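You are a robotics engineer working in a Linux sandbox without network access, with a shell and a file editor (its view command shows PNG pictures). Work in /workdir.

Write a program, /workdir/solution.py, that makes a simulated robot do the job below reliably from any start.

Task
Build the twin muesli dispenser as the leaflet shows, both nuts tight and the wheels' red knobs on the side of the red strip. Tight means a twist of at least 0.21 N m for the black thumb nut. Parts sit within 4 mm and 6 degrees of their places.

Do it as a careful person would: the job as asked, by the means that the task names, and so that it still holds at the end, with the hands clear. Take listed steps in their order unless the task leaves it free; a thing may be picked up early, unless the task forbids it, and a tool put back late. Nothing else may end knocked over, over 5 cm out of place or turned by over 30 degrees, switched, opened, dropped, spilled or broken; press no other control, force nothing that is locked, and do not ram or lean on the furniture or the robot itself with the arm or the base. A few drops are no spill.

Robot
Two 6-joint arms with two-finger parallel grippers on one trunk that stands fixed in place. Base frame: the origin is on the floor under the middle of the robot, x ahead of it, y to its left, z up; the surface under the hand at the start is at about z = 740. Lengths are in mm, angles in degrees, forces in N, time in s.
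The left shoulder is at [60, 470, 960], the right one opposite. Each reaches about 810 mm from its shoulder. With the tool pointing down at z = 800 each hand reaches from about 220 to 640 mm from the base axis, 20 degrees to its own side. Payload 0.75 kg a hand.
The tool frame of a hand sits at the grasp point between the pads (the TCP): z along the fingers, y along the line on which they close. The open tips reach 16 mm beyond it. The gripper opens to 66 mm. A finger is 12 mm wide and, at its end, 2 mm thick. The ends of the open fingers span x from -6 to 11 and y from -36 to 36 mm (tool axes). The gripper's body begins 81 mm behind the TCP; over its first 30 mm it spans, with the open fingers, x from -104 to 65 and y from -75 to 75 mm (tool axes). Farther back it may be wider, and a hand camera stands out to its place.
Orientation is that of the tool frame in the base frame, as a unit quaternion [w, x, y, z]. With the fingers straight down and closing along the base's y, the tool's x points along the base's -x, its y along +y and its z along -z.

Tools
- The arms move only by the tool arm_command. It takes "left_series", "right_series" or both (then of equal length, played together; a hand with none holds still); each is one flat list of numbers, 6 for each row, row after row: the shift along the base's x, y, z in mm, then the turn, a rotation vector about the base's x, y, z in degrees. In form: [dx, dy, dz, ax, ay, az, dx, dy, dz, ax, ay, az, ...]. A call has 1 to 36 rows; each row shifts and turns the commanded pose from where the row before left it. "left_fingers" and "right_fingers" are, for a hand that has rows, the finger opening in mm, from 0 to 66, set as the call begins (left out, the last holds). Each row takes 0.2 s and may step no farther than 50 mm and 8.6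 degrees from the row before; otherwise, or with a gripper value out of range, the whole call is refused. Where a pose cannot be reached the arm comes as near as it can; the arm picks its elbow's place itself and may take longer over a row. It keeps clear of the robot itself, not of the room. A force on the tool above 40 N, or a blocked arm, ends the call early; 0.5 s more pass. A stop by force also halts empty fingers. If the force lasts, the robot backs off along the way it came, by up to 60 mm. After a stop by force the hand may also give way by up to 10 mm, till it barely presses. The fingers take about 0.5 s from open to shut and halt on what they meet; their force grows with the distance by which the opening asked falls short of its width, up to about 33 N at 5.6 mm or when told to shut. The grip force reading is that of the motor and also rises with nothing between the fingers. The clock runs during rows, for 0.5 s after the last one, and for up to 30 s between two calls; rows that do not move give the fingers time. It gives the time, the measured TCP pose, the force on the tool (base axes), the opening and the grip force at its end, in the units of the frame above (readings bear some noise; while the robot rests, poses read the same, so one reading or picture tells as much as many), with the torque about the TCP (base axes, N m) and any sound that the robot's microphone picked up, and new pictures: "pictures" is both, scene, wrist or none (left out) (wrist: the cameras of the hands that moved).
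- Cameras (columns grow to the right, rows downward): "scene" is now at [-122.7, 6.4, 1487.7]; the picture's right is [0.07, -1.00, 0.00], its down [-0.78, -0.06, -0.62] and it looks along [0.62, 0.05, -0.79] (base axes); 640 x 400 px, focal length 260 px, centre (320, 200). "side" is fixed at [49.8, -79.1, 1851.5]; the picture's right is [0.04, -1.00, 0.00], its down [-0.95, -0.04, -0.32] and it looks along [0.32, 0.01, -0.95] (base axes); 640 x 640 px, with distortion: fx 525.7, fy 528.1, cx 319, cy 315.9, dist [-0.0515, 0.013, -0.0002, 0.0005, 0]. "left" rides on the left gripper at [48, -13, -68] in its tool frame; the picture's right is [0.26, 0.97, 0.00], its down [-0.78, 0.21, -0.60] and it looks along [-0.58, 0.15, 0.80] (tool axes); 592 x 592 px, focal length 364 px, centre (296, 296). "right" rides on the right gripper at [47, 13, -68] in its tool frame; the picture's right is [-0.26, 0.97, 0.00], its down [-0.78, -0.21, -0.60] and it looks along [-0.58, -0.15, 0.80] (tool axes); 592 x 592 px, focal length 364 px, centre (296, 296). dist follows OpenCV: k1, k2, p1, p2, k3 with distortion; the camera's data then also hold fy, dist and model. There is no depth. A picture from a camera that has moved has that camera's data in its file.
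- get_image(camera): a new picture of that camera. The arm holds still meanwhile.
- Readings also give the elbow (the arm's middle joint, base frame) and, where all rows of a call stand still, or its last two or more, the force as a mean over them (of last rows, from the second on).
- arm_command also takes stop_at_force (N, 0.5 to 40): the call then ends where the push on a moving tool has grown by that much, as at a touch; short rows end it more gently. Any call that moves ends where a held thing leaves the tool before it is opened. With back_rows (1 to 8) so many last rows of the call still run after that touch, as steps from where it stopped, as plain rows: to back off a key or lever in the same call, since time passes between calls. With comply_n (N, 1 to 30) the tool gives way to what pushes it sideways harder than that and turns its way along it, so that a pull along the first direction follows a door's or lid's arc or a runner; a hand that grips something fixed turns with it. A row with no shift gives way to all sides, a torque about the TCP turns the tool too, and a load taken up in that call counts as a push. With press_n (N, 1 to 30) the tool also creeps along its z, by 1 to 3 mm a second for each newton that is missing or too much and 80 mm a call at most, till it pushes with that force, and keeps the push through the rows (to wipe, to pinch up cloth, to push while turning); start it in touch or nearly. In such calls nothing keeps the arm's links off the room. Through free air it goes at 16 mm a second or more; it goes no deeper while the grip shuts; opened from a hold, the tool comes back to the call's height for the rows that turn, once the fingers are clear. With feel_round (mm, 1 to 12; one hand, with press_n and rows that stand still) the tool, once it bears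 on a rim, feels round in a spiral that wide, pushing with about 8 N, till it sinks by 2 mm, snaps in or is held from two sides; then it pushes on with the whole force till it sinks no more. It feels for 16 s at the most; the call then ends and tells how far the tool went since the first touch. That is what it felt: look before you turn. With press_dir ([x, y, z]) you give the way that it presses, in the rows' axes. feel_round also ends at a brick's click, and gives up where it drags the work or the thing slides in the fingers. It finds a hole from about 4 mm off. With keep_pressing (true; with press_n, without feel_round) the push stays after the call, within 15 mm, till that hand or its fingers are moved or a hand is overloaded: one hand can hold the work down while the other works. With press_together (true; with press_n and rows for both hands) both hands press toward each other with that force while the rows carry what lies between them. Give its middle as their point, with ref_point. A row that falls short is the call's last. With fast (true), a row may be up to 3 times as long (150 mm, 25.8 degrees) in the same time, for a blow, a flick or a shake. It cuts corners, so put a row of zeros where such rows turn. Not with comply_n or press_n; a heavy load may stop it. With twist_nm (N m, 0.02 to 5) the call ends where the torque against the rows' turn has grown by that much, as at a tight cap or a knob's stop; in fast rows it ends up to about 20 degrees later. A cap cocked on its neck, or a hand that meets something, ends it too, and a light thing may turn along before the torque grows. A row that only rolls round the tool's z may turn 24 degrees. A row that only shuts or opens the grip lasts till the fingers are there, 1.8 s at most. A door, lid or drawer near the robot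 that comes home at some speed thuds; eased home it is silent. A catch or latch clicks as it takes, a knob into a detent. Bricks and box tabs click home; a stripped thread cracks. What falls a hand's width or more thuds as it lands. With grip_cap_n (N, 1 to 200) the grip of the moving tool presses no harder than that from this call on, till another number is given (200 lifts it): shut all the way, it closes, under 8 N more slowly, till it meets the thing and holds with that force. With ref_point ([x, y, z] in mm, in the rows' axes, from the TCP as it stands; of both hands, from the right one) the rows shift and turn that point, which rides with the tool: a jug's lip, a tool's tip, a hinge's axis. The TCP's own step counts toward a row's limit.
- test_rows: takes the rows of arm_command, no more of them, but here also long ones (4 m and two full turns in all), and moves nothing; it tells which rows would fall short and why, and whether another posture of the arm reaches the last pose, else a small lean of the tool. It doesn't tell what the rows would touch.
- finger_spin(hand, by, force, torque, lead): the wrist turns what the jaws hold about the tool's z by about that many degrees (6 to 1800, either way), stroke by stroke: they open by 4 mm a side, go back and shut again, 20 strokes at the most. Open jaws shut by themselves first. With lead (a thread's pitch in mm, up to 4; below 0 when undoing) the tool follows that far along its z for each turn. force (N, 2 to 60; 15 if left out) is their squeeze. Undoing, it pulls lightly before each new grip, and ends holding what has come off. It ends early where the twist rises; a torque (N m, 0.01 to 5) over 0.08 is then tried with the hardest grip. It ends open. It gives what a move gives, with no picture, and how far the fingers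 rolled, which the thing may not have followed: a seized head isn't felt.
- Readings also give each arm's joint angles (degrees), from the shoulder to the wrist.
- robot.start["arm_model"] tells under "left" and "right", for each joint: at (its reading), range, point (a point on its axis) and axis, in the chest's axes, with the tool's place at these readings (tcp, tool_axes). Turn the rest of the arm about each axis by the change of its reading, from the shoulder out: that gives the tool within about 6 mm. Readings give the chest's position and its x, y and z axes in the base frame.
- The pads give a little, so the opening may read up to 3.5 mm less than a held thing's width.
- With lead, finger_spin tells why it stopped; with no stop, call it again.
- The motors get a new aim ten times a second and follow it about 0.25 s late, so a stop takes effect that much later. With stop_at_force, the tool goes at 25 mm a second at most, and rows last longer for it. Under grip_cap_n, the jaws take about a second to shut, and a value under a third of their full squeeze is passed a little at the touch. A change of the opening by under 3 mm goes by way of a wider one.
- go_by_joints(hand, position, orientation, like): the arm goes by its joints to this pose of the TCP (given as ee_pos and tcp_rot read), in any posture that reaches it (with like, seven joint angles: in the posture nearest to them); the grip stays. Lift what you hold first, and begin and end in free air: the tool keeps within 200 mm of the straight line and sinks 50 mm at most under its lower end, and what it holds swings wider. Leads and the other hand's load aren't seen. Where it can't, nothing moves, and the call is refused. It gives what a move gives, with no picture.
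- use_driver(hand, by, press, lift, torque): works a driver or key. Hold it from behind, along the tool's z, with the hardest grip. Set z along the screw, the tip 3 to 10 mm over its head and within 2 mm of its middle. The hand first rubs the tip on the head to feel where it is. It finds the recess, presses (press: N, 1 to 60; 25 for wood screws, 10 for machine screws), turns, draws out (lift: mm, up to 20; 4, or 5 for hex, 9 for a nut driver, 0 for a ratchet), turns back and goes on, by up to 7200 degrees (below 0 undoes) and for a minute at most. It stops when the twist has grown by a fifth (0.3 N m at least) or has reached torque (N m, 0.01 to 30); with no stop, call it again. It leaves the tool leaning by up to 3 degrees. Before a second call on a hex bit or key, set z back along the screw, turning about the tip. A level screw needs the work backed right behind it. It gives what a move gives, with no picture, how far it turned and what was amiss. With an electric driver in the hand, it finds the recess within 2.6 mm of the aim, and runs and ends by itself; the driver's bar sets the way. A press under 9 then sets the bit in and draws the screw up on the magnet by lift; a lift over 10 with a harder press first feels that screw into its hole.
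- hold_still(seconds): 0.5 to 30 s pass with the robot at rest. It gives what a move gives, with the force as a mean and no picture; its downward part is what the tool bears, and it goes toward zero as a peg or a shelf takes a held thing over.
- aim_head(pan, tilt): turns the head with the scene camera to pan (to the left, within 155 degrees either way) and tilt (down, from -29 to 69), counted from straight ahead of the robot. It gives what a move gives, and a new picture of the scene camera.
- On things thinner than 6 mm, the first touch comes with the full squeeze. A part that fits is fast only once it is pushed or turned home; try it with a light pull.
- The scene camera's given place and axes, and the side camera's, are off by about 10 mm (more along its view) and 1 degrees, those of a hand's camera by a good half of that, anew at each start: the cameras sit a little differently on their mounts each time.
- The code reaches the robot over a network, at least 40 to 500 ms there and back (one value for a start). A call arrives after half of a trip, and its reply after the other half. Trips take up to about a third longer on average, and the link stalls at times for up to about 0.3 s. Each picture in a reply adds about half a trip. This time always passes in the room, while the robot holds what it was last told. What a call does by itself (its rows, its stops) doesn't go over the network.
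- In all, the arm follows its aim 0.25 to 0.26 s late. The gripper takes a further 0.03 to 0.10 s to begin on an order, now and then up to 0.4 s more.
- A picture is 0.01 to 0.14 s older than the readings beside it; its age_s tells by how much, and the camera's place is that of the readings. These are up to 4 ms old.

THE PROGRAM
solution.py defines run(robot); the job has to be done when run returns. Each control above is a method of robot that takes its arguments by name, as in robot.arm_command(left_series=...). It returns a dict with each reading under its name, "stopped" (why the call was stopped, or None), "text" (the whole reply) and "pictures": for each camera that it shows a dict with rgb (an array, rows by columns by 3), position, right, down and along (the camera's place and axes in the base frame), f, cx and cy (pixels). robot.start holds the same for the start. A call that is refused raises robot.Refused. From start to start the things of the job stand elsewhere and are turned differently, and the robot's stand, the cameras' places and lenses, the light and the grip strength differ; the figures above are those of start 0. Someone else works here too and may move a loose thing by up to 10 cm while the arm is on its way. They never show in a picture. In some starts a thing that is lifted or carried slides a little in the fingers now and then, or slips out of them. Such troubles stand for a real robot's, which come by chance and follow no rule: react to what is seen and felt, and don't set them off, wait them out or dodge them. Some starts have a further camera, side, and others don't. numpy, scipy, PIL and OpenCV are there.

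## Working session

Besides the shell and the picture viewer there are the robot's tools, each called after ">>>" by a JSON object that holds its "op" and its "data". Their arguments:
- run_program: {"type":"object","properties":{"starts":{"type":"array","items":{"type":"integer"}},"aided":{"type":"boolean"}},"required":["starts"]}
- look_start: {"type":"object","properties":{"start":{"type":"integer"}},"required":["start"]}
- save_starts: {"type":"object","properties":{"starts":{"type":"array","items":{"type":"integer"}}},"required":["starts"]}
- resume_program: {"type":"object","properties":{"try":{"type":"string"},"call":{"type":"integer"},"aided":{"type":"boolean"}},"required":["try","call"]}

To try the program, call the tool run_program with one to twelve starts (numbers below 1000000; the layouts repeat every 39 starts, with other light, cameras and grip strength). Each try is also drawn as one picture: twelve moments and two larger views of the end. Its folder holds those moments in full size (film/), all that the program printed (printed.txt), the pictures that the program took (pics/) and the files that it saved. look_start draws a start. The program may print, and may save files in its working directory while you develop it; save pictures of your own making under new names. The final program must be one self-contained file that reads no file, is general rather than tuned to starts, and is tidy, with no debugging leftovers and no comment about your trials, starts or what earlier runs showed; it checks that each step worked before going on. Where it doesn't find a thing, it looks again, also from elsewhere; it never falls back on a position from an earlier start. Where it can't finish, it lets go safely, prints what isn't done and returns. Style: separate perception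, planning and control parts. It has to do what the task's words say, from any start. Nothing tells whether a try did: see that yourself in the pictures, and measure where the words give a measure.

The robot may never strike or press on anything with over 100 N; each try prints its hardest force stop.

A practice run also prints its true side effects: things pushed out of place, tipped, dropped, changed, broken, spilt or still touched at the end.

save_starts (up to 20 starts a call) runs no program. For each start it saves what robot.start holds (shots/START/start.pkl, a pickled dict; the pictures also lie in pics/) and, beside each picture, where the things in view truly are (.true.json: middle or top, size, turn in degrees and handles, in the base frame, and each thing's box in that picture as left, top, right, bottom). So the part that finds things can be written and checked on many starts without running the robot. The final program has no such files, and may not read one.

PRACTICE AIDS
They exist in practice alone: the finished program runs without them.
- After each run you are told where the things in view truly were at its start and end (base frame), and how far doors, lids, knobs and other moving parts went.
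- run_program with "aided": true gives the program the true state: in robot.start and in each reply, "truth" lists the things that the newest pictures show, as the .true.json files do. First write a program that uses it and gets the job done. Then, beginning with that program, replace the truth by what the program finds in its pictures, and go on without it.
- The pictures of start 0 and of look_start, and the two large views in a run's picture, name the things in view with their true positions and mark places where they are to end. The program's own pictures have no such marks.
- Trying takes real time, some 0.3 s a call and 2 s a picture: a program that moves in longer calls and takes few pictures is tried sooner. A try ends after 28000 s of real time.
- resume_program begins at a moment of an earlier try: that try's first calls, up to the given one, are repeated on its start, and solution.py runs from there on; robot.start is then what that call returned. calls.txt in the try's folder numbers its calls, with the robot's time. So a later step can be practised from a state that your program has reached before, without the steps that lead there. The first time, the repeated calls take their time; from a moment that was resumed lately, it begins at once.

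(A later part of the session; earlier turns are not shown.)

View /workdir/tmp/top0.png

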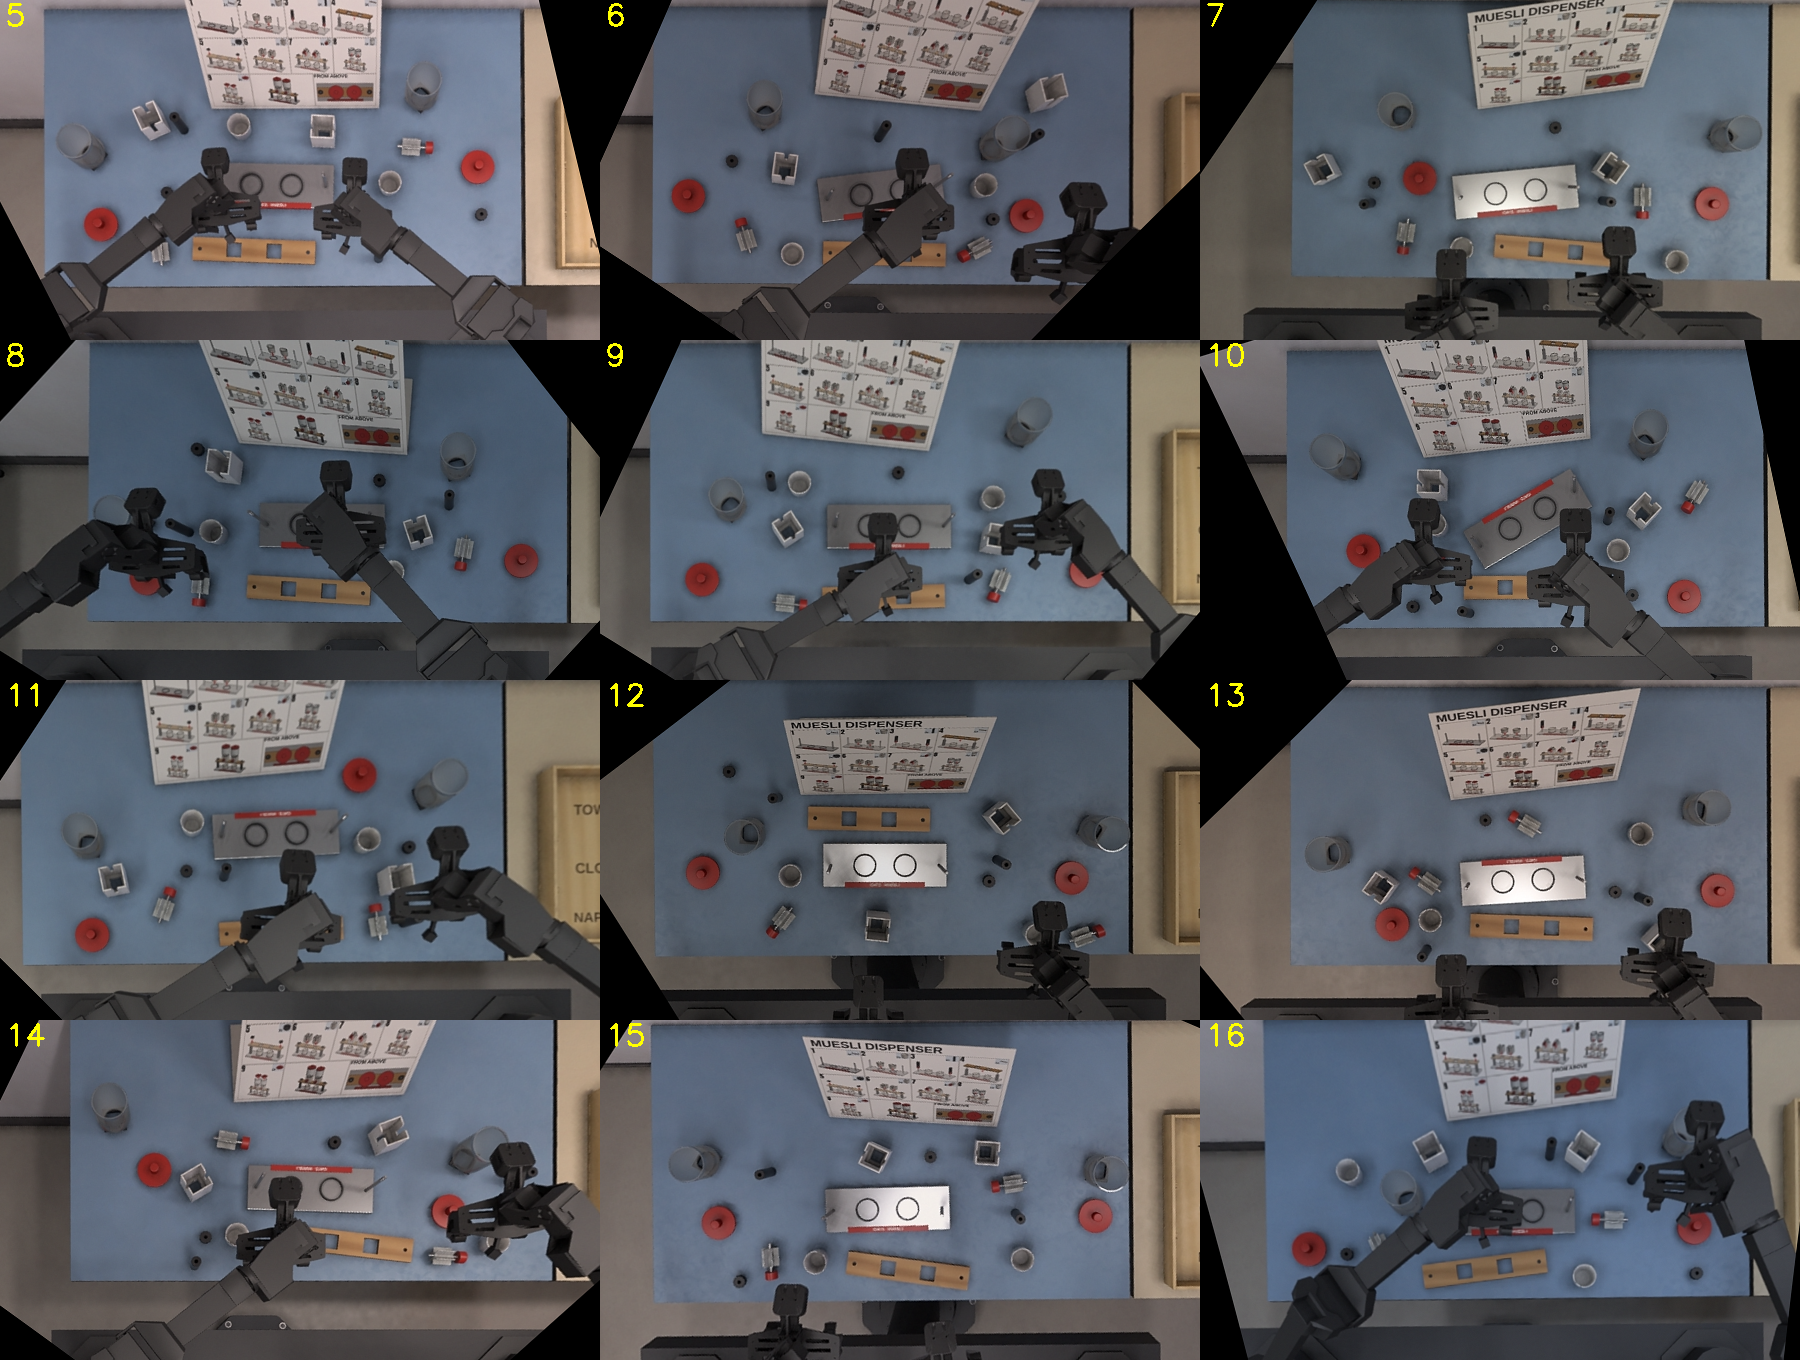

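View /workdir/tmp/top1.png

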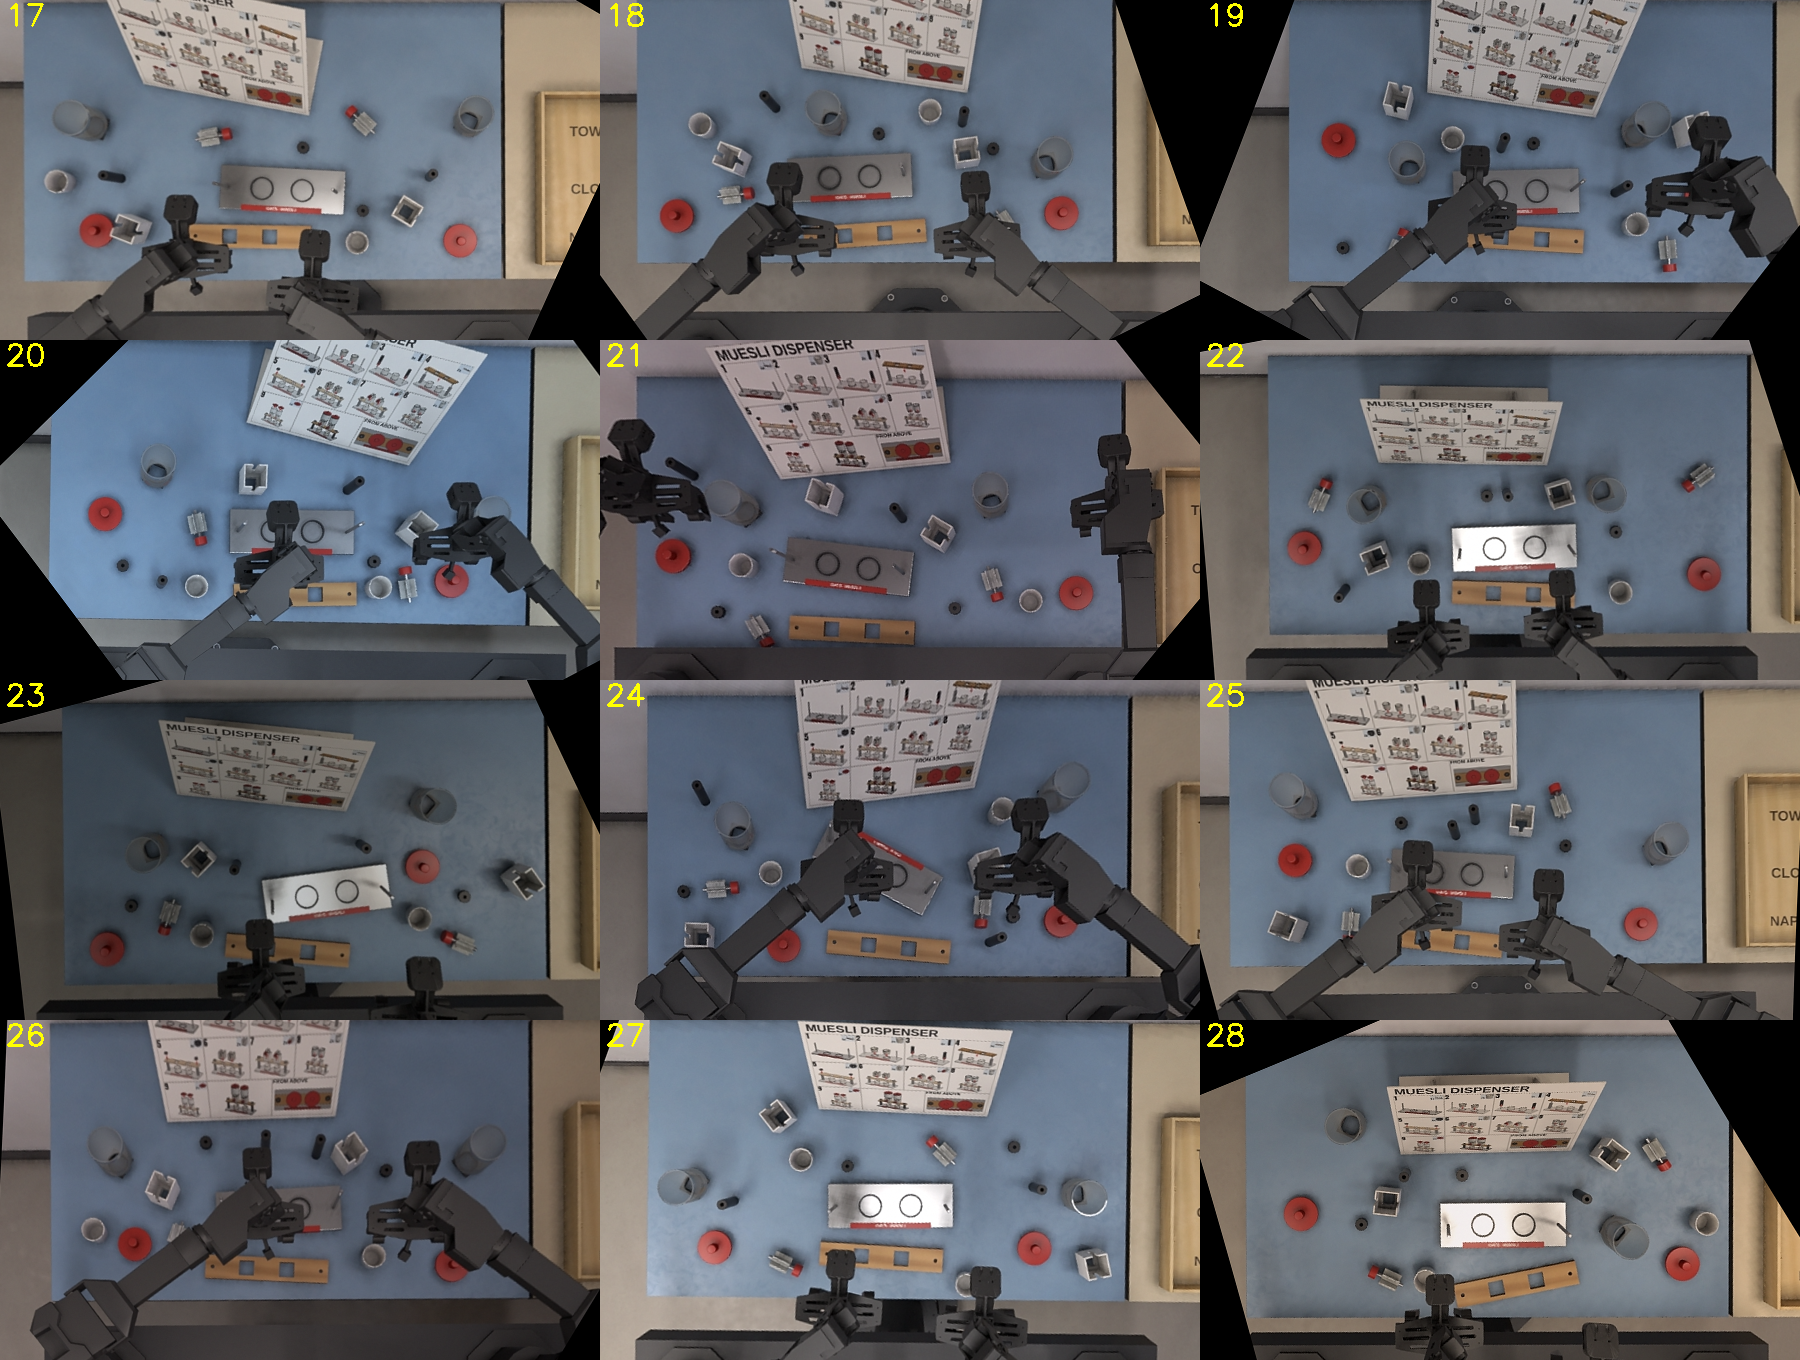

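```bash
cd /workdir; cat > solution.py <<'E'
import numpy as np, pickle
from scipy.spatial.transform import Rotation as Rot
LOG=[]
def quat2R(q): return Rot.from_quat([q[1],q[2],q[3],q[0]]).as_matrix()
def Rz(a): return Rot.from_euler('z',a,degrees=True).as_matrix()
def Ry(a): return Rot.from_euler('y',a,degrees=True).as_matrix()
DOWN=np.diag([-1.,1,-1])
class Arm:
    def __init__(s,robot,side):
        s.robot=robot;s.side=side;s.upd(robot.start);s.cp=s.p.copy();s.cR=s.R.copy()
    def upd(s,r):
        s.p=np.array(r[s.side+'_ee_pos']);s.R=quat2R(r[s.side+'_tcp_rot']);s.r=r
    def go(s,p,R,pic='none',tag='',**kw):
        d=np.array(p)-s.cp; w=Rot.from_matrix(R@s.cR.T).as_rotvec(degrees=True)
        n=int(max(1,np.ceil(np.linalg.norm(d)/35),np.ceil(np.linalg.norm(w)/8)))
        rows=np.tile(np.r_[d,w]/n,(n,1)).tolist()+[[0]*6]
        r=s.robot.arm_command(**{s.side+'_series':sum(rows,[])},pictures=pic,**kw)
        s.cp=np.array(p,float);s.cR=R;s.upd(r)
        print(tag,s.side,'t',r['time'],'cmd',np.round(p,1),'err',np.round(s.p-p,1),np.round(Rot.from_matrix(s.R@R.T).as_rotvec(degrees=True),1),'F',r[s.side+'_wrist_force'],r['stopped'],r[s.side+'_joint angles'])
        LOG.append((tag,s.side,r))
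        return r
def run(robot):
    L=Arm(robot,'left');R=Arm(robot,'right')
    print(robot.start.keys()); print(dir(robot))
    r=R.go([350,-450,1100],DOWN,tag='park');print(r['text'])
    for i in range(3): R.go([350,-450,1100],DOWN,tag='same')
    r=L.go([350,450,1100],DOWN,tag='park')
    r=robot.aim_head(pan=0,tilt=48);LOG.append(('head','',r));print(r['text'])
    r=robot.get_image(camera='side');LOG.append(('side','',r));print(r['text'])
    T={}
    for t in robot.start['truth']: T.setdefault(t['name'],[]).append(t)
    for arm in (L,R):
      sg=1 if arm is L else -1
      for name,h in [('wheel chamber',870),('paddle wheel',850),('clear hopper',900),('portion cup',850),('hopper lid',840),('black thumb nut',820),('black pillar',860)]:
        t=max(T[name],key=lambda t:sg*t['centre'][1]); c=np.array(t['centre'])
        arm.go([c[0],c[1],960],DOWN,tag='over')
        arm.go([c[0]+10,c[1],h],DOWN,pic='wrist',tag=name)
        if name in('wheel chamber','paddle wheel','clear hopper'):
            for yaw in (60,-60):
                arm.go([c[0],c[1],h+20],Rz(yaw)@DOWN,pic='wrist',tag=name)
        arm.go([c[0],c[1],960],DOWN,tag='over')
      if arm is L:
        arm.go([560,50,1000],Ry(-25)@DOWN,pic='wrist',tag='leaflet')
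        arm.go([600,80,960],Ry(-35)@DOWN,pic='wrist',tag='leaflet')
        arm.go([600,-20,960],Ry(-35)@DOWN,pic='wrist',tag='leaflet')
        arm.go([411,-42,960],DOWN,pic='wrist',tag='base')
        arm.go([420,90,890],DOWN,pic='wrist',tag='base')
        arm.go([290,-24,900],DOWN,pic='wrist',tag='yoke')
        arm.go([350,450,1100],DOWN,tag='park')
    pickle.dump(LOG,open('log.pkl','wb'))
E
```

```text
(no output)
```

>>> {"op": "run_program", "data": {"starts": [0], "aided": true}}

```text
start 0: the program ran to its end; ended at 171 s after 68 calls; force stops 0; side effects: none; picture: runs/004_start0/film.png
truly, at the start (base frame, mm): dispenser base middle [411.0, -42.0, 801.0], turned -87.0 degrees; wooden yoke middle [271.0, -24.0, 745.0], turned -89.0 degrees; portion cup middle [283.0, 258.0, 761.0], turned -58.0 degrees; black pillar middle [576.0, -55.0, 780.0], turned 95.0 degrees; wheel chamber middle [370.0, 222.0, 777.0], turned -176.0 degrees; paddle wheel middle [560.0, 228.0, 758.0], turned 3.0 degrees; clear hopper middle [583.0, 366.0, 794.0], turned 18.0 degrees; hopper lid middle [302.0, 436.0, 756.0], turned -79.0 degrees; portion cup middle [305.0, -274.0, 761.0], turned -65.0 degrees; black pillar middle [461.0, -259.0, 780.0], turned 14.0 degrees; wheel chamber middle [541.0, -140.0, 777.0], turned -73.0 degrees; paddle wheel middle [333.0, -361.0, 758.0], turned -107.0 degrees; clear hopper middle [362.0, -461.0, 794.0], turned -92.0 degrees; hopper lid middle [495.0, -345.0, 756.0], turned -170.0 degrees; black thumb nut middle [568.0, 86.0, 748.0], turned 131.0 degrees; black thumb nut middle [591.0, -353.0, 748.0], turned 163.0 degrees
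truly, at the end (base frame, mm): dispenser base middle [411.0, -42.0, 801.0], turned -87.0 degrees; wooden yoke middle [271.0, -24.0, 745.0], turned -89.0 degrees; portion cup middle [321.0, 319.0, 761.0], turned -49.0 degrees; black pillar middle [576.0, -55.0, 780.0], turned 95.0 degrees; wheel chamber middle [370.0, 222.0, 777.0], turned -176.0 degrees; paddle wheel middle [560.0, 228.0, 758.0], turned 3.0 degrees; clear hopper middle [583.0, 366.0, 794.0], turned 18.0 degrees; hopper lid middle [302.0, 436.0, 756.0], turned -79.0 degrees; portion cup middle [305.0, -274.0, 761.0], turned -65.0 degrees; black pillar middle [461.0, -259.0, 780.0], turned 14.0 degrees; wheel chamber middle [541.0, -140.0, 777.0], turned -73.0 degrees; paddle wheel middle [333.0, -361.0, 758.0], turned -107.0 degrees; clear hopper middle [362.0, -461.0, 794.0], turned -92.0 degrees; hopper lid middle [495.0, -345.0, 756.0], turned -170.0 degrees; black thumb nut middle [568.0, 86.0, 748.0], turned 131.0 degrees; black thumb nut middle [591.0, -353.0, 748.0], turned 163.0 degrees
[-4.8, 0.4, -0.9] None [-0.5, -9.0, 0.0, 119.2, 0.3, 69.8, -0.8]
clear hopper right t 134.7 cmd [ 372. -461.  900.] err [ -5.3 -10.8   5.8] [ 0.2 -0.5  0. ] F [1.2, 1.0, 2.8] None [-0.5, -2.0, 0.0, 123.4, 0.4, 58.1, -0.8]
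clear hopper right t 137.7 cmd [ 362. -461.  920.] err [-10.4  -9.4   0. ] [ 0.8  1.5 -0.3] F [-0.4, 0.2, -3.9] None [-0.6, -4.8, 0.0, 123.6, 0.9, 62.9, -60.8]
clear hopper right t 142.1 cmd [ 362. -461.  920.] err [ -7.  -10.5   3.1] [-0.6  0.2  0.2] F [2.7, 0.2, -0.2] None [0.1, -5.4, 0.0, 123.5, -0.6, 62.1, 60.1]
over right t 145.1 cmd [ 362. -461.  960.] err [-9.  -9.1 -1.3] [0.3 0.7 0. ] F [1.0, 0.1, -3.2] None [-0.2, -8.4, 0.0, 119.3, 0.3, 69.8, -0.4]
over right t 147.4 cmd [ 305. -274.  960.] err [ -8.7 -13.3   3.9] [-0.2  0.   0. ] F [-4.2, -2.7, -2.0] None [37.8, -8.1, 0.0, 117.9, -0.1, 70.3, 37.8]
portion cup right t 149.4 cmd [ 315. -274.  850.] err [ -6.6 -10.4   8.5] [ 0.2 -0.5 -0.1] F [1.2, 1.0, 1.6] None [36.9, 4.3, 0.0, 126.6, -0.2, 48.6, 37.0]
over right t 151.6 cmd [ 305. -274.  960.] err [ -7.2 -11.9  -1.9] [-0.7  0.6 -0.1] F [0.7, 0.8, -3.5] None [37.9, -6.8, 0.0, 117.7, -0.2, 70.0, 38.0]
over right t 153.9 cmd [ 495. -345.  960.] err [ -8.6 -11.   -0.2] [ 0.   0.1 -0.1] F [-6.0, -1.6, -1.6] None [14.9, 18.1, 0.0, 84.9, 0.0, 77.2, 15.0]
hopper lid right t 155.9 cmd [ 505. -345.  840.] err [-7.2 -9.   5. ] [ 0.1 -0.5  0.1] F [1.4, 0.8, 2.1] None [14.9, 27.9, 0.0, 92.5, 0.0, 59.2, 14.7]
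over right t 158.1 cmd [ 495. -345.  960.] err [ -7.3 -11.4 -10.2] [-0.3  1.4 -0.1] F [1.6, -0.2, -3.6] None [14.9, 19.6, 0.0, 84.6, 0.0, 77.3, 14.9]
over right t 159.9 cmd [ 591. -353.  960.] err [-7.5 -9.4  0.7] [ 0.   0.2 -0.1] F [-10.7, -2.0, -2.6] None [11.6, 39.0, 0.0, 50.1, 0.1, 91.1, 11.7]
black thumb nut right t 162.1 cmd [ 601. -353.  820.] err [-7.4 -7.9  3. ] [ 0.1 -0.2  0.1] F [1.7, 1.0, 2.8] None [11.5, 47.1, 0.0, 62.0, 0.1, 70.7, 11.4]
over right t 164.5 cmd [ 591. -353.  960.] err [ -6.3  -9.9 -16.9] [-0.3  1.7  0.1] F [-0.1, -0.4, -2.9] None [11.5, 40.9, 0.0, 50.0, 0.1, 90.9, 11.4]
over right t 166.6 cmd [ 461. -259.  960.] err [-6.  -9.  -6.3] [-0.3  0.9  0.1] F [7.6, 5.0, 0.9] None [27.1, 19.4, 0.0, 84.1, 0.1, 77.6, 26.9]
black pillar right t 168.4 cmd [ 471. -259.  860.] err [-5.7 -7.4  6.8] [ 0.2 -0.3  0. ] F [0.5, 1.2, 2.4] None [26.7, 26.1, 0.0, 91.1, 0.0, 62.5, 26.6]
over right t 170.4 cmd [ 461. -259.  960.] err [ -5.6 -12.3 -10. ] [-0.6  1.3 -0.1] F [-0.1, 0.6, -3.7] None [26.6, 19.6, 0.0, 84.5, 0.0, 77.4, 26.7]
```

```bash
cd /workdir/runs/004_start0; ls . pics film; head -c 9000 printed.txt; head -20 calls.txt | cut -c1-300
```

```text
.:
calls.txt
film
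film.png
log.pkl
pics
printed.txt
solution.py

film:
00_0s.png
01_11s.png
02_24s.png
03_46s.png
04_59s.png
05_73s.png
06_85s.png
07_100s.png
08_116s.png
09_142s.png
10_160s.png
11_171s.png

pics:
000_left.json
000_left.png
000_right.json
000_right.png
000_scene.json
000_scene.png
000_side.json
000_side.png
007_scene.json
007_scene.png
008_side.json
008_side.png
010_left.json
010_left.png
012_left.json
012_left.png
013_left.json
013_left.png
017_left.json
017_left.png
019_left.json
019_left.png
020_left.json
020_left.png
024_left.json
024_left.png
026_left.json
026_left.png
027_left.json
027_left.png
032_left.json
032_left.png
036_left.json
036_left.png
040_left.json
040_left.png
044_left.json
044_left.png
046_left.json
046_left.png
048_left.json
048_left.png
049_left.json
049_left.png
050_left.json
050_left.png
052_left.json
052_left.png
053_left.json
053_left.png
057_right.json
057_right.png
058_right.json
058_right.png
060_right.json
060_right.png
064_right.json
064_right.png
065_right.json
065_right.png
067_right.json
067_right.png
071_right.json
071_right.png
072_right.json
072_right.png
073_right.json
073_right.png
077_right.json
077_right.png
081_right.json
081_right.png
085_right.json
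085_right.png
088_right.json
088_right.png
dict_keys(['stopped', 'text', 'time', 'left_ee_pos', 'left_tcp_rot', 'left_wrist_force', 'left_ft_torque', 'left_opening', 'left_finger_force', 'left_joint angles', 'left_elbow', 'right_ee_pos', 'right_tcp_rot', 'right_wrist_force', 'right_ft_torque', 'right_opening', 'right_finger_force', 'right_joint angles', 'right_elbow', 'chest position', 'chest axes', 'head pan, tilt', 'truth', 'pictures', 'arm_model'])
['Refused', '__class__', '__delattr__', '__dict__', '__dir__', '__doc__', '__eq__', '__firstlineno__', '__format__', '__ge__', '__getattr__', '__getattribute__', '__getstate__', '__gt__', '__hash__', '__init__', '__init_subclass__', '__le__', '__lt__', '__module__', '__ne__', '__new__', '__reduce__', '__reduce_ex__', '__repr__', '__setattr__', '__sizeof__', '__static_attributes__', '__str__', '__subclasshook__', '__weakref__', '_answer', '_n', 'start']
park right t 1.8 cmd [ 350 -450 1100] err [ 3.5  2.9 -1.3] [0.1 0.1 0. ] F [4.6, 0.0, 2.2] None [4.4, -11.8, 0.0, 95.6, 0.1, 96.4, 4.3]
time: 1.8
left_ee_pos: [343.0, 82.3, 1032.3]
left_tcp_rot: [-0.005, 0.002, 1.0, 0.007]
left_wrist_force: [-0.1, 0.7, 0.4]
left_ft_torque: [-0.04, -0.08, 0.03]
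left_opening: 66.0
left_finger_force: 0.1
left_joint angles: [53.9, 26.0, 0.0, 58.6, 0.0, 96.4, 53.6]
left_elbow: [168.4, 320.0, 1204.7]
right_ee_pos: [353.5, -447.1, 1098.7]
right_tcp_rot: [-0.001, 0.0, 1.0, 0.001]
right_wrist_force: [4.6, 0.0, 2.2]
right_ft_torque: [0.04, -0.17, 0.02]
right_opening: 66.0
right_finger_force: 0.0
right_joint angles: [4.4, -11.8, 0.0, 95.6, 0.1, 96.4, 4.3]
right_elbow: [58.9, -469.4, 1264.8]
right joints allow a turn about the tool's z of: [170.0, -170.0]
chest position: [0.0, 0.0, 960.0]
chest axes: [[1.0, 0.0, 0.0], [0.0, 1.0, 0.0], [0.0, 0.0, 1.0]]
head pan, tilt: [4.3, 51.9]
same right t 3.2 cmd [ 350 -450 1100] err [ 3.   2.7 -1.6] [0.1 0.2 0. ] F [5.0, 0.9, 2.6] None [4.4, -11.9, 0.0, 95.8, 0.1, 96.4, 4.3]
same right t 4.5 cmd [ 350 -450 1100] err [ 2.9  2.7 -1.7] [0.1 0.2 0. ] F [4.9, 1.1, 2.7] None [4.4, -12.0, 0.0, 95.8, 0.1, 96.4, 4.3]
same right t 5.9 cmd [ 350 -450 1100] err [ 2.7  2.6 -1.8] [0.1 0.2 0. ] F [4.2, 0.7, 2.0] None [4.4, -12.0, 0.0, 95.9, 0.1, 96.4, 4.3]
park left t 9.3 cmd [ 350  450 1100] err [-0.5 -3.   1. ] [-0.7  1.  -0.1] F [2.6, -0.9, -0.6] None [4.0, -12.0, 0.0, 95.4, 0.8, 97.6, 3.9]
time: 10.9
left_ee_pos: [349.4, 447.2, 1101.4]
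left_tcp_rot: [-0.008, 0.001, 1.0, -0.006]
left_wrist_force: [3.0, -0.4, -0.4]
left_ft_torque: [0.02, 0.04, 0.01]
left_opening: 66.0
left_finger_force: 0.1
left_joint angles: [3.9, -12.1, 0.0, 95.3, 0.8, 97.6, 3.9]
left_elbow: [57.6, 468.5, 1264.7]
right_ee_pos: [351.9, -447.2, 1098.0]
right_tcp_rot: [-0.003, 0.0, 1.0, 0.001]
right_wrist_force: [3.5, 2.0, 1.3]
right_ft_torque: [0.02, -0.03, 0.04]
right_opening: 66.0
right_finger_force: 0.0
right_joint angles: [4.3, -12.1, 0.0, 95.9, 0.1, 96.4, 4.3]
right_elbow: [53.7, -465.2, 1265.4]
chest position: [0.0, 0.0, 960.0]
chest axes: [[1.0, 0.0, 0.0], [0.0, 1.0, 0.0], [0.0, 0.0, 1.0]]
head pan, tilt: [0.0, 48.1]
taken
over left t 14.6 cmd [370. 222. 960.] err [-4.8  4.1  3.3] [-0.3  0.5  0. ] F [-3.4, 2.2, -0.2] None [38.4, 8.5, 0.0, 97.9, 0.6, 73.7, 38.1]
wheel chamber left t 16.3 cmd [380. 222. 870.] err [-1.9  0.5  6.9] [-0.8 -0.2  0.1] F [0.1, -1.2, 2.1] None [37.6, 16.7, 0.0, 104.1, 0.6, 58.6, 37.4]
wheel chamber left t 19.4 cmd [370. 222. 890.] err [-1.3  2.6 -1.9] [ 0.9 -0.2 -0.3] F [4.8, -4.4, -1.4] None [38.9, 14.8, 0.0, 104.5, -0.8, 61.1, 99.0]
wheel chamber left t 23.8 cmd [370. 222. 890.] err [-3.8  2.   0.6] [-0.1  1.5 -0.1] F [-0.5, 0.2, -1.2] None [38.3, 14.7, 0.0, 104.1, 1.1, 62.4, -22.3]
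over left t 26.8 cmd [370. 222. 960.] err [-3.1  2.3 -4.8] [ 0.1  0.8 -0.3] F [1.8, -0.1, -3.7] None [38.4, 9.8, 0.0, 97.8, 0.5, 73.2, 38.0]
over left t 29.1 cmd [560. 228. 960.] err [-2.4  0.6  1.2] [-0.5  0.5  0.1] F [-10.5, 4.9, -3.3] None [25.6, 45.5, 0.0, 38.2, 0.6, 96.5, 25.7]
paddle wheel left t 31.1 cmd [570. 228. 850.] err [-3.1  0.1  3.6] [-0.6  0.2 -0.1] F [-1.4, 0.3, 1.1] None [25.3, 49.5, 0.0, 51.2, 0.7, 79.2, 25.0]
paddle wheel left t 34.1 cmd [560. 228. 870.] err [ -3.    2.2 -13.2] [1. 1. 0.] F [11.4, -5.4, -1.7] None [25.9, 48.0, 0.0, 53.5, -0.4, 79.8, 86.0]
paddle wheel left t 38.5 cmd [560. 228. 870.] err [-3.1  0.6 -3.1] [-0.4  2.  -0. ] F [-6.6, 2.7, -0.5] None [25.5, 47.8, 0.0, 52.0, 1.2, 81.8, -34.7]
over left t 41.5 cmd [560. 228. 960.] err [-0.4  1.9 -5.8] [-0.2  1.  -0.1] F [-6.5, 3.4, -3.5] None [25.5, 46.7, 0.0, 37.3, 0.6, 97.0, 25.4]
over left t 43.5 cmd [583. 366. 960.] err [  0.3   1.4 -12.1] [-0.5  1.6  0.3] F [13.1, -1.8, 1.9] None [10.8, 40.1, 0.0, 50.6, 0.7, 90.9, 11.1]
clear hopper left t 45.1 cmd [593. 366. 900.] err [-1.7 -0.6  4.3] [-0.7  0.  -0.1] F [1.3, 0.1, 1.9] None [10.9, 41.7, 0.0, 56.1, 0.7, 82.1, 10.7]
clear hopper left t 48.1 cmd [583. 366. 920.] err [ -1.3   1.5 -12.1] [ 0.4  1.1 -0.2] F [3.7, -0.5, -1.5] None [11.2, 40.1, 0.0, 58.2, -0.3, 82.8, 71.1]
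clear hopper left t 52.5 cmd [583. 366. 920.] err [-2.1 -0.8  0.4] [-0.8  1.8 -0.2] F [-5.2, 0.8, -0.3] None [11.0, 40.0, 0.0, 56.0, 1.1, 85.6, -49.3]
over left t 55.5 cmd [583. 366. 960.] err [ -1.1   0.8 -13.5] [-0.5  1.9 -0.1] F [0.3, 0.1, -3.0] None [10.9, 40.0, 0.0, 51.1, 0.8, 90.8, 10.8]
over left t 58.7 cmd [283. 258. 960.] err [ 1.1 -0.1  3. ] [-0.1  0.6  0.1] F [4.4, -4.5, 0.4] None [43.1, -6.0, 0.0, 115.9, 0.6, 70.5, 42.9]
portion cup left t 60.6 cmd [293. 258. 850.] err [-0.3 -2.3  7.3] [-0.8 -0.2  0. ] F [0.0, -0.4, 2.6] None [42.3, 5.3, 0.0, 125.6, 0.7, 48.5, 41.9]
over left t 62.9 cmd [283. 258. 960.] err [-1.8  1.9 -1.6] [0.1 0.8 0.1] F [0.7, 0.1, -4.3] None [43.2, -6.2, 0.0, 116.9, 0.5, 69.9, 43.1]
over left t 65.3 cmd [302. 436. 960.] err [ 1.4 -1.1  3.8] [-0.8  0.3  0. ] F [4.8, -0.3, 0.5] None [7.6, -18.0, 0.0, 127.5, 0.8, 70.7, 7.2]
hopper lid left t 67.2 cmd [312. 436. 840.] err [ 0.  -1.2  8.2] [-0.8 -0.3 -0.1] F [0.2, -0.6, 2.4] None [7.3, -3.0, 0.0, 138.7, 1.2, 44.0, 6.3]
over left t 69.4 cmd [302. 436. 960.] err [-2.6  0.   0.2] [-0.9  1.   0.1] F [0.4, -0.2, -3.5] None [7.2, -18.1, 0.0, 128.3, 1.1, 70.7, 6.9]
over left t 73.0 cmd [568.  86. 960.] err [-40.8  54.3   0.1] [-0.6  0.3 -0.1] F [-3.3, 1.9, 0.1] None [35.0, 57.9, 0.0, 14.4, 0.7, 107.6, 35.1]
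black thumb nut left t 75.2 cmd [578.  86. 820.] err [-44.4  53.2   2.9] [-0.7  0.1  0. ] F [1.3, -0.6, 1.6] None [34.7, 56.0, 0.0, 44.8, 0.7, 79.0, 34.5]
over left t 77.7 cmd [568.  86. 960.] err [-40.7  54.8   0. ] [-0.5  0.3  0. ] F [-2.5, 2.1, 0.4] None [34.9, 57.8, 0.0, 14.6, 0.7, 107.6, 35.1]
over left t 78.8 cmd [576. -55. 960.] err [-48.9 194.    0.6] [-0.6  0.2  0. ] F [-0.4, 0.6, 1.1] None [35.1, 58.7, 0.0, 12.8, 0.7, 108.3, 35.2]
black pillar left t 80.6 cmd [586. -55. 860.] err [-52.7 193.9  -2.6] [-0.5  0.3 -0.1] F [4.3, -3.9, 1.3] None [34.8, 54.5, 0.0, 40.9, 0.6, 84.6, 34.6]
over left t 82.6 cmd [576. -55. 960.] err [-51.2 194.5  -2.1] [-0.3  0.3 -0.1] F [-2.5, 2.4, 0.5] None [35.2, 55.3, 0.0, 20.2, 0.6, 104.7, 35.2]
leaflet left t 84.6 cmd [ 560   50 1000] err [-51.5 190.   -8.2] [-0.1  1.2 -0.6] F [6.2, -5.6, 0.5] None [31.9, 15.8, 0.0, 85.3, -14.0, 59.0, 36.3]
leaflet left t 86.4 cmd [600  80 960] err [-50.8 192.3   3.6] [-0.6  0.1 -0.4] F [0.5, -0.5, 2.3] None [27.5, 16.3, 0.0, 94.0, -23.1, 40.0, 41.0]
leaflet left t 88.4 cmd [600 -20 960] err [-53.5 192.9  -0.8] [-0.2  0.3 -0.8] F [-6.1, 4.2, -0.5] None [38.3, 26.3, 0.0, 79.0, -27.0, 49.2, 50.8]
base left t 91.0 cmd [411 -42 960] err [-47.4 192.2  -5.6] [0.1 0.5 0.1] F [4.9, -4.8, -1.0] None [46.4, 18.4, 0.0, 85.5, 0.2, 76.5, 46.4]
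base left t 93.3 cmd [420  90 890] err [-50.1 194.3  -0.7] [-0.2  0.7  0.2] F [5.5, -3.7, -0.6] None [30.6, 9.4, 0.0, 112.2, 0.7, 58.9, 30.4]
yoke left t 95.8 cmd [290 -24 900] err [-51.9 195.4   1.1] [-0.1  0.1  0.1] F [-1.5, 2.6, -1.5] None [59.1, 5.7, 0.0, 114.8, 0.2, 59.5, 59.1]
park left t 100.1 cmd [ 350  450 1100] err [-50.1 192.3  -1.1] [-1.4  0.1  0.2] F [-2.9, -1.9, -2.9] None [-36.4, -11.2, 0.0, 94.9, 1.1, 97.2, -36.1]
over right t 103.5 cmd [ 541. -140.  960.] err [-8.7 -9.8  0.6] [-0.3  0.1  0.2] F [-5.2, -3.2, -0.3] None [34.2, 57.2, 0.0, 15.9, -0.2, 107.2, 33.9]
wheel chamber right t 105.3 cmd [ 551. -140.  870.] err [-10.1  -8.    0.3] [-0.3  0.   0. ] F [3.9, 2.8, 1.8] None [33.9, 54.8, 0.0, 37.8, -0.2, 87.5, 33.8]
wheel chamber right t 108.3 cmd [ 541. -140.  890.] err [ -9.  -11.5 -15. ] [-0.4  1.8 -0.3] F [10.3, 6.5, -0.9] None [33.8, 53.1, 0.0, 40.3, 0.6, 88.3, -26.0]
wheel chamber right t 112.7 cmd [ 541. -140.  890.] err [ -8.5 -13.   -6.3] [-1.4  0.7 -0. ] F [-0.9, -0.8, -0.8] None [34.1, 52.5, 0.0, 39.8, -0.8, 89.1, 94.1]
over right t 115.7 cmd [ 541. -140.  960.] err [ -7.8 -10.   -0.9] [-0.3  0.  -0.3] F [-2.5, -2.5, 0.2] None [34.2, 58.2, 0.0, 14.1, -0.2, 108.0, 34.4]
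over right t 118.9 cmd [ 333. -361.  960.] err [ -6.3 -11.6   3.8] [-0.1  0.3  0. ] F [5.4, 2.2, 0.4] None [20.0, -10.6, 0.0, 120.5, 0.1, 70.4, 20.0]
paddle wheel right t 120.8 cmd [ 343. -361.1 1.8 s arm_command
2 3.2 s arm_command
3 4.5 s arm_command
4 5.9 s arm_command
5 9.3 s arm_command
6 10.9 s aim_head
7 11.5 s get_image
8 14.6 s arm_command
9 16.3 s arm_command
10 19.4 s arm_command
11 23.8 s arm_command
12 26.8 s arm_command
13 29.1 s arm_command
14 31.1 s arm_command
15 34.1 s arm_command
16 38.5 s arm_command
17 41.5 s arm_command
18 43.5 s arm_command
19 45.1 s arm_command
20 48.1 s arm_command
```

View /workdir/runs/004_start0/film.png

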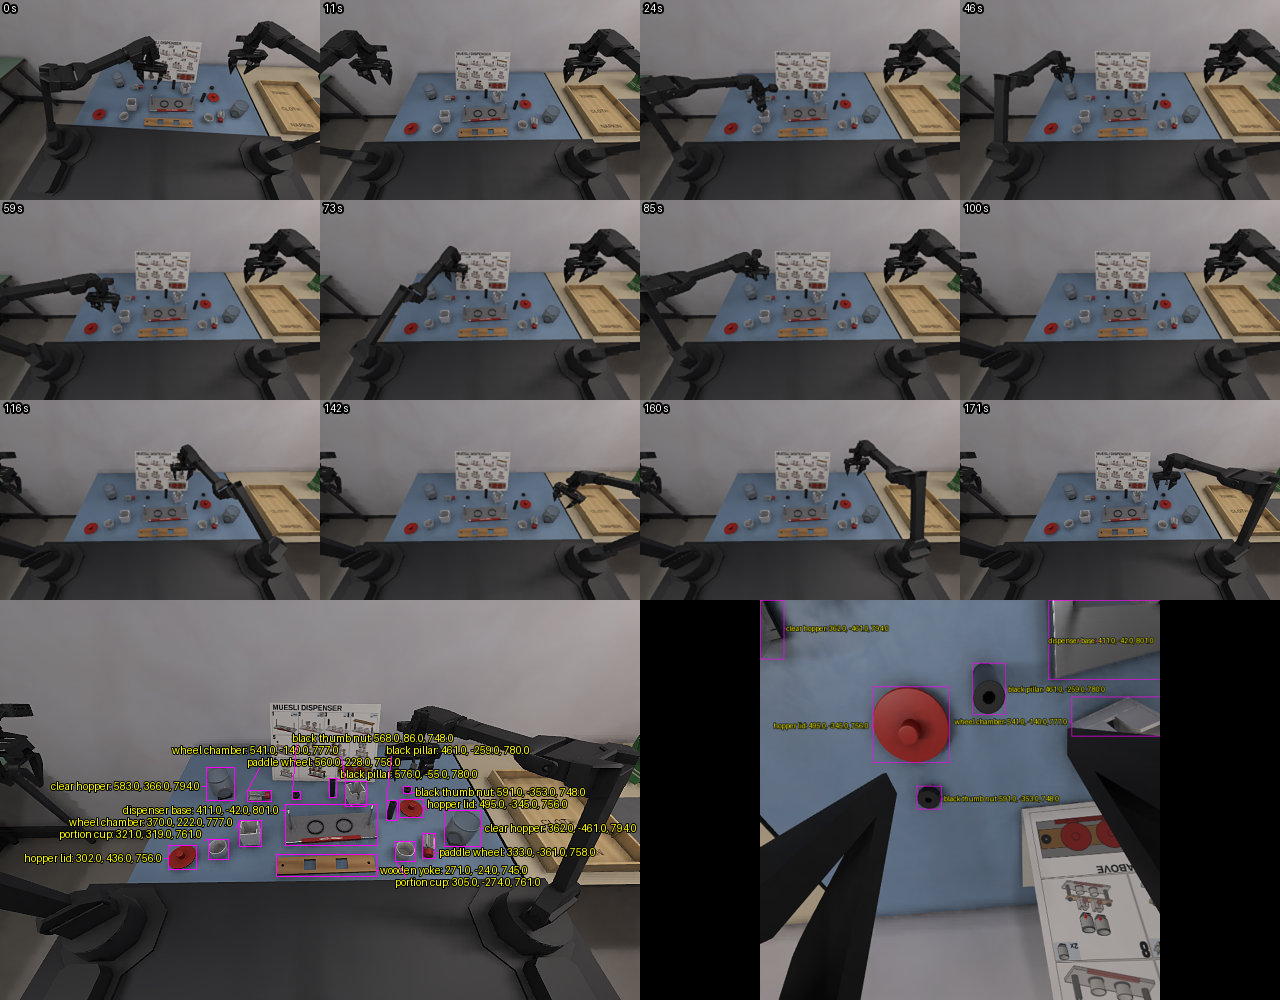

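```bash
cd /workdir; cat > tmp/mont.py <<'E'
import sys,cv2,numpy as np
out=sys.argv[1];cols=int(sys.argv[2]);fs=sys.argv[3:]
ims=[]
for f in fs:
    im=cv2.imread(f); 
    c=np.zeros((592,592,3),np.uint8)
    if im.shape[1]>592: im=cv2.resize(im,None,fx=592/im.shape[1],fy=592/im.shape[1],interpolation=cv2.INTER_AREA)
    c[:im.shape[0],:im.shape[1]]=im[:592]
    cv2.putText(c,f.split('/')[-1][:-4],(5,585),0,.6,(0,255,255),1);ims.append(c)
while len(ims)%cols: ims.append(ims[0]*0)
cv2.imwrite(out,np.vstack([np.hstack(ims[i:i+cols]) for i in range(0,len(ims),cols)]))
E
cd runs/004_start0/pics; python3 /workdir/tmp/mont.py /workdir/tmp/a.png 3 010_left.png 012_left.png 013_left.png 017_left.png 019_left.png 020_left.png 024_left.png 026_left.png 027_left.png;  python3 /workdir/tmp/mont.py /workdir/tmp/b.png 3 057_right.png 058_right.png 060_right.png 064_right.png 065_right.png 067_right.png 071_right.png 072_right.png 073_right.png
```

```text
(no output)
```

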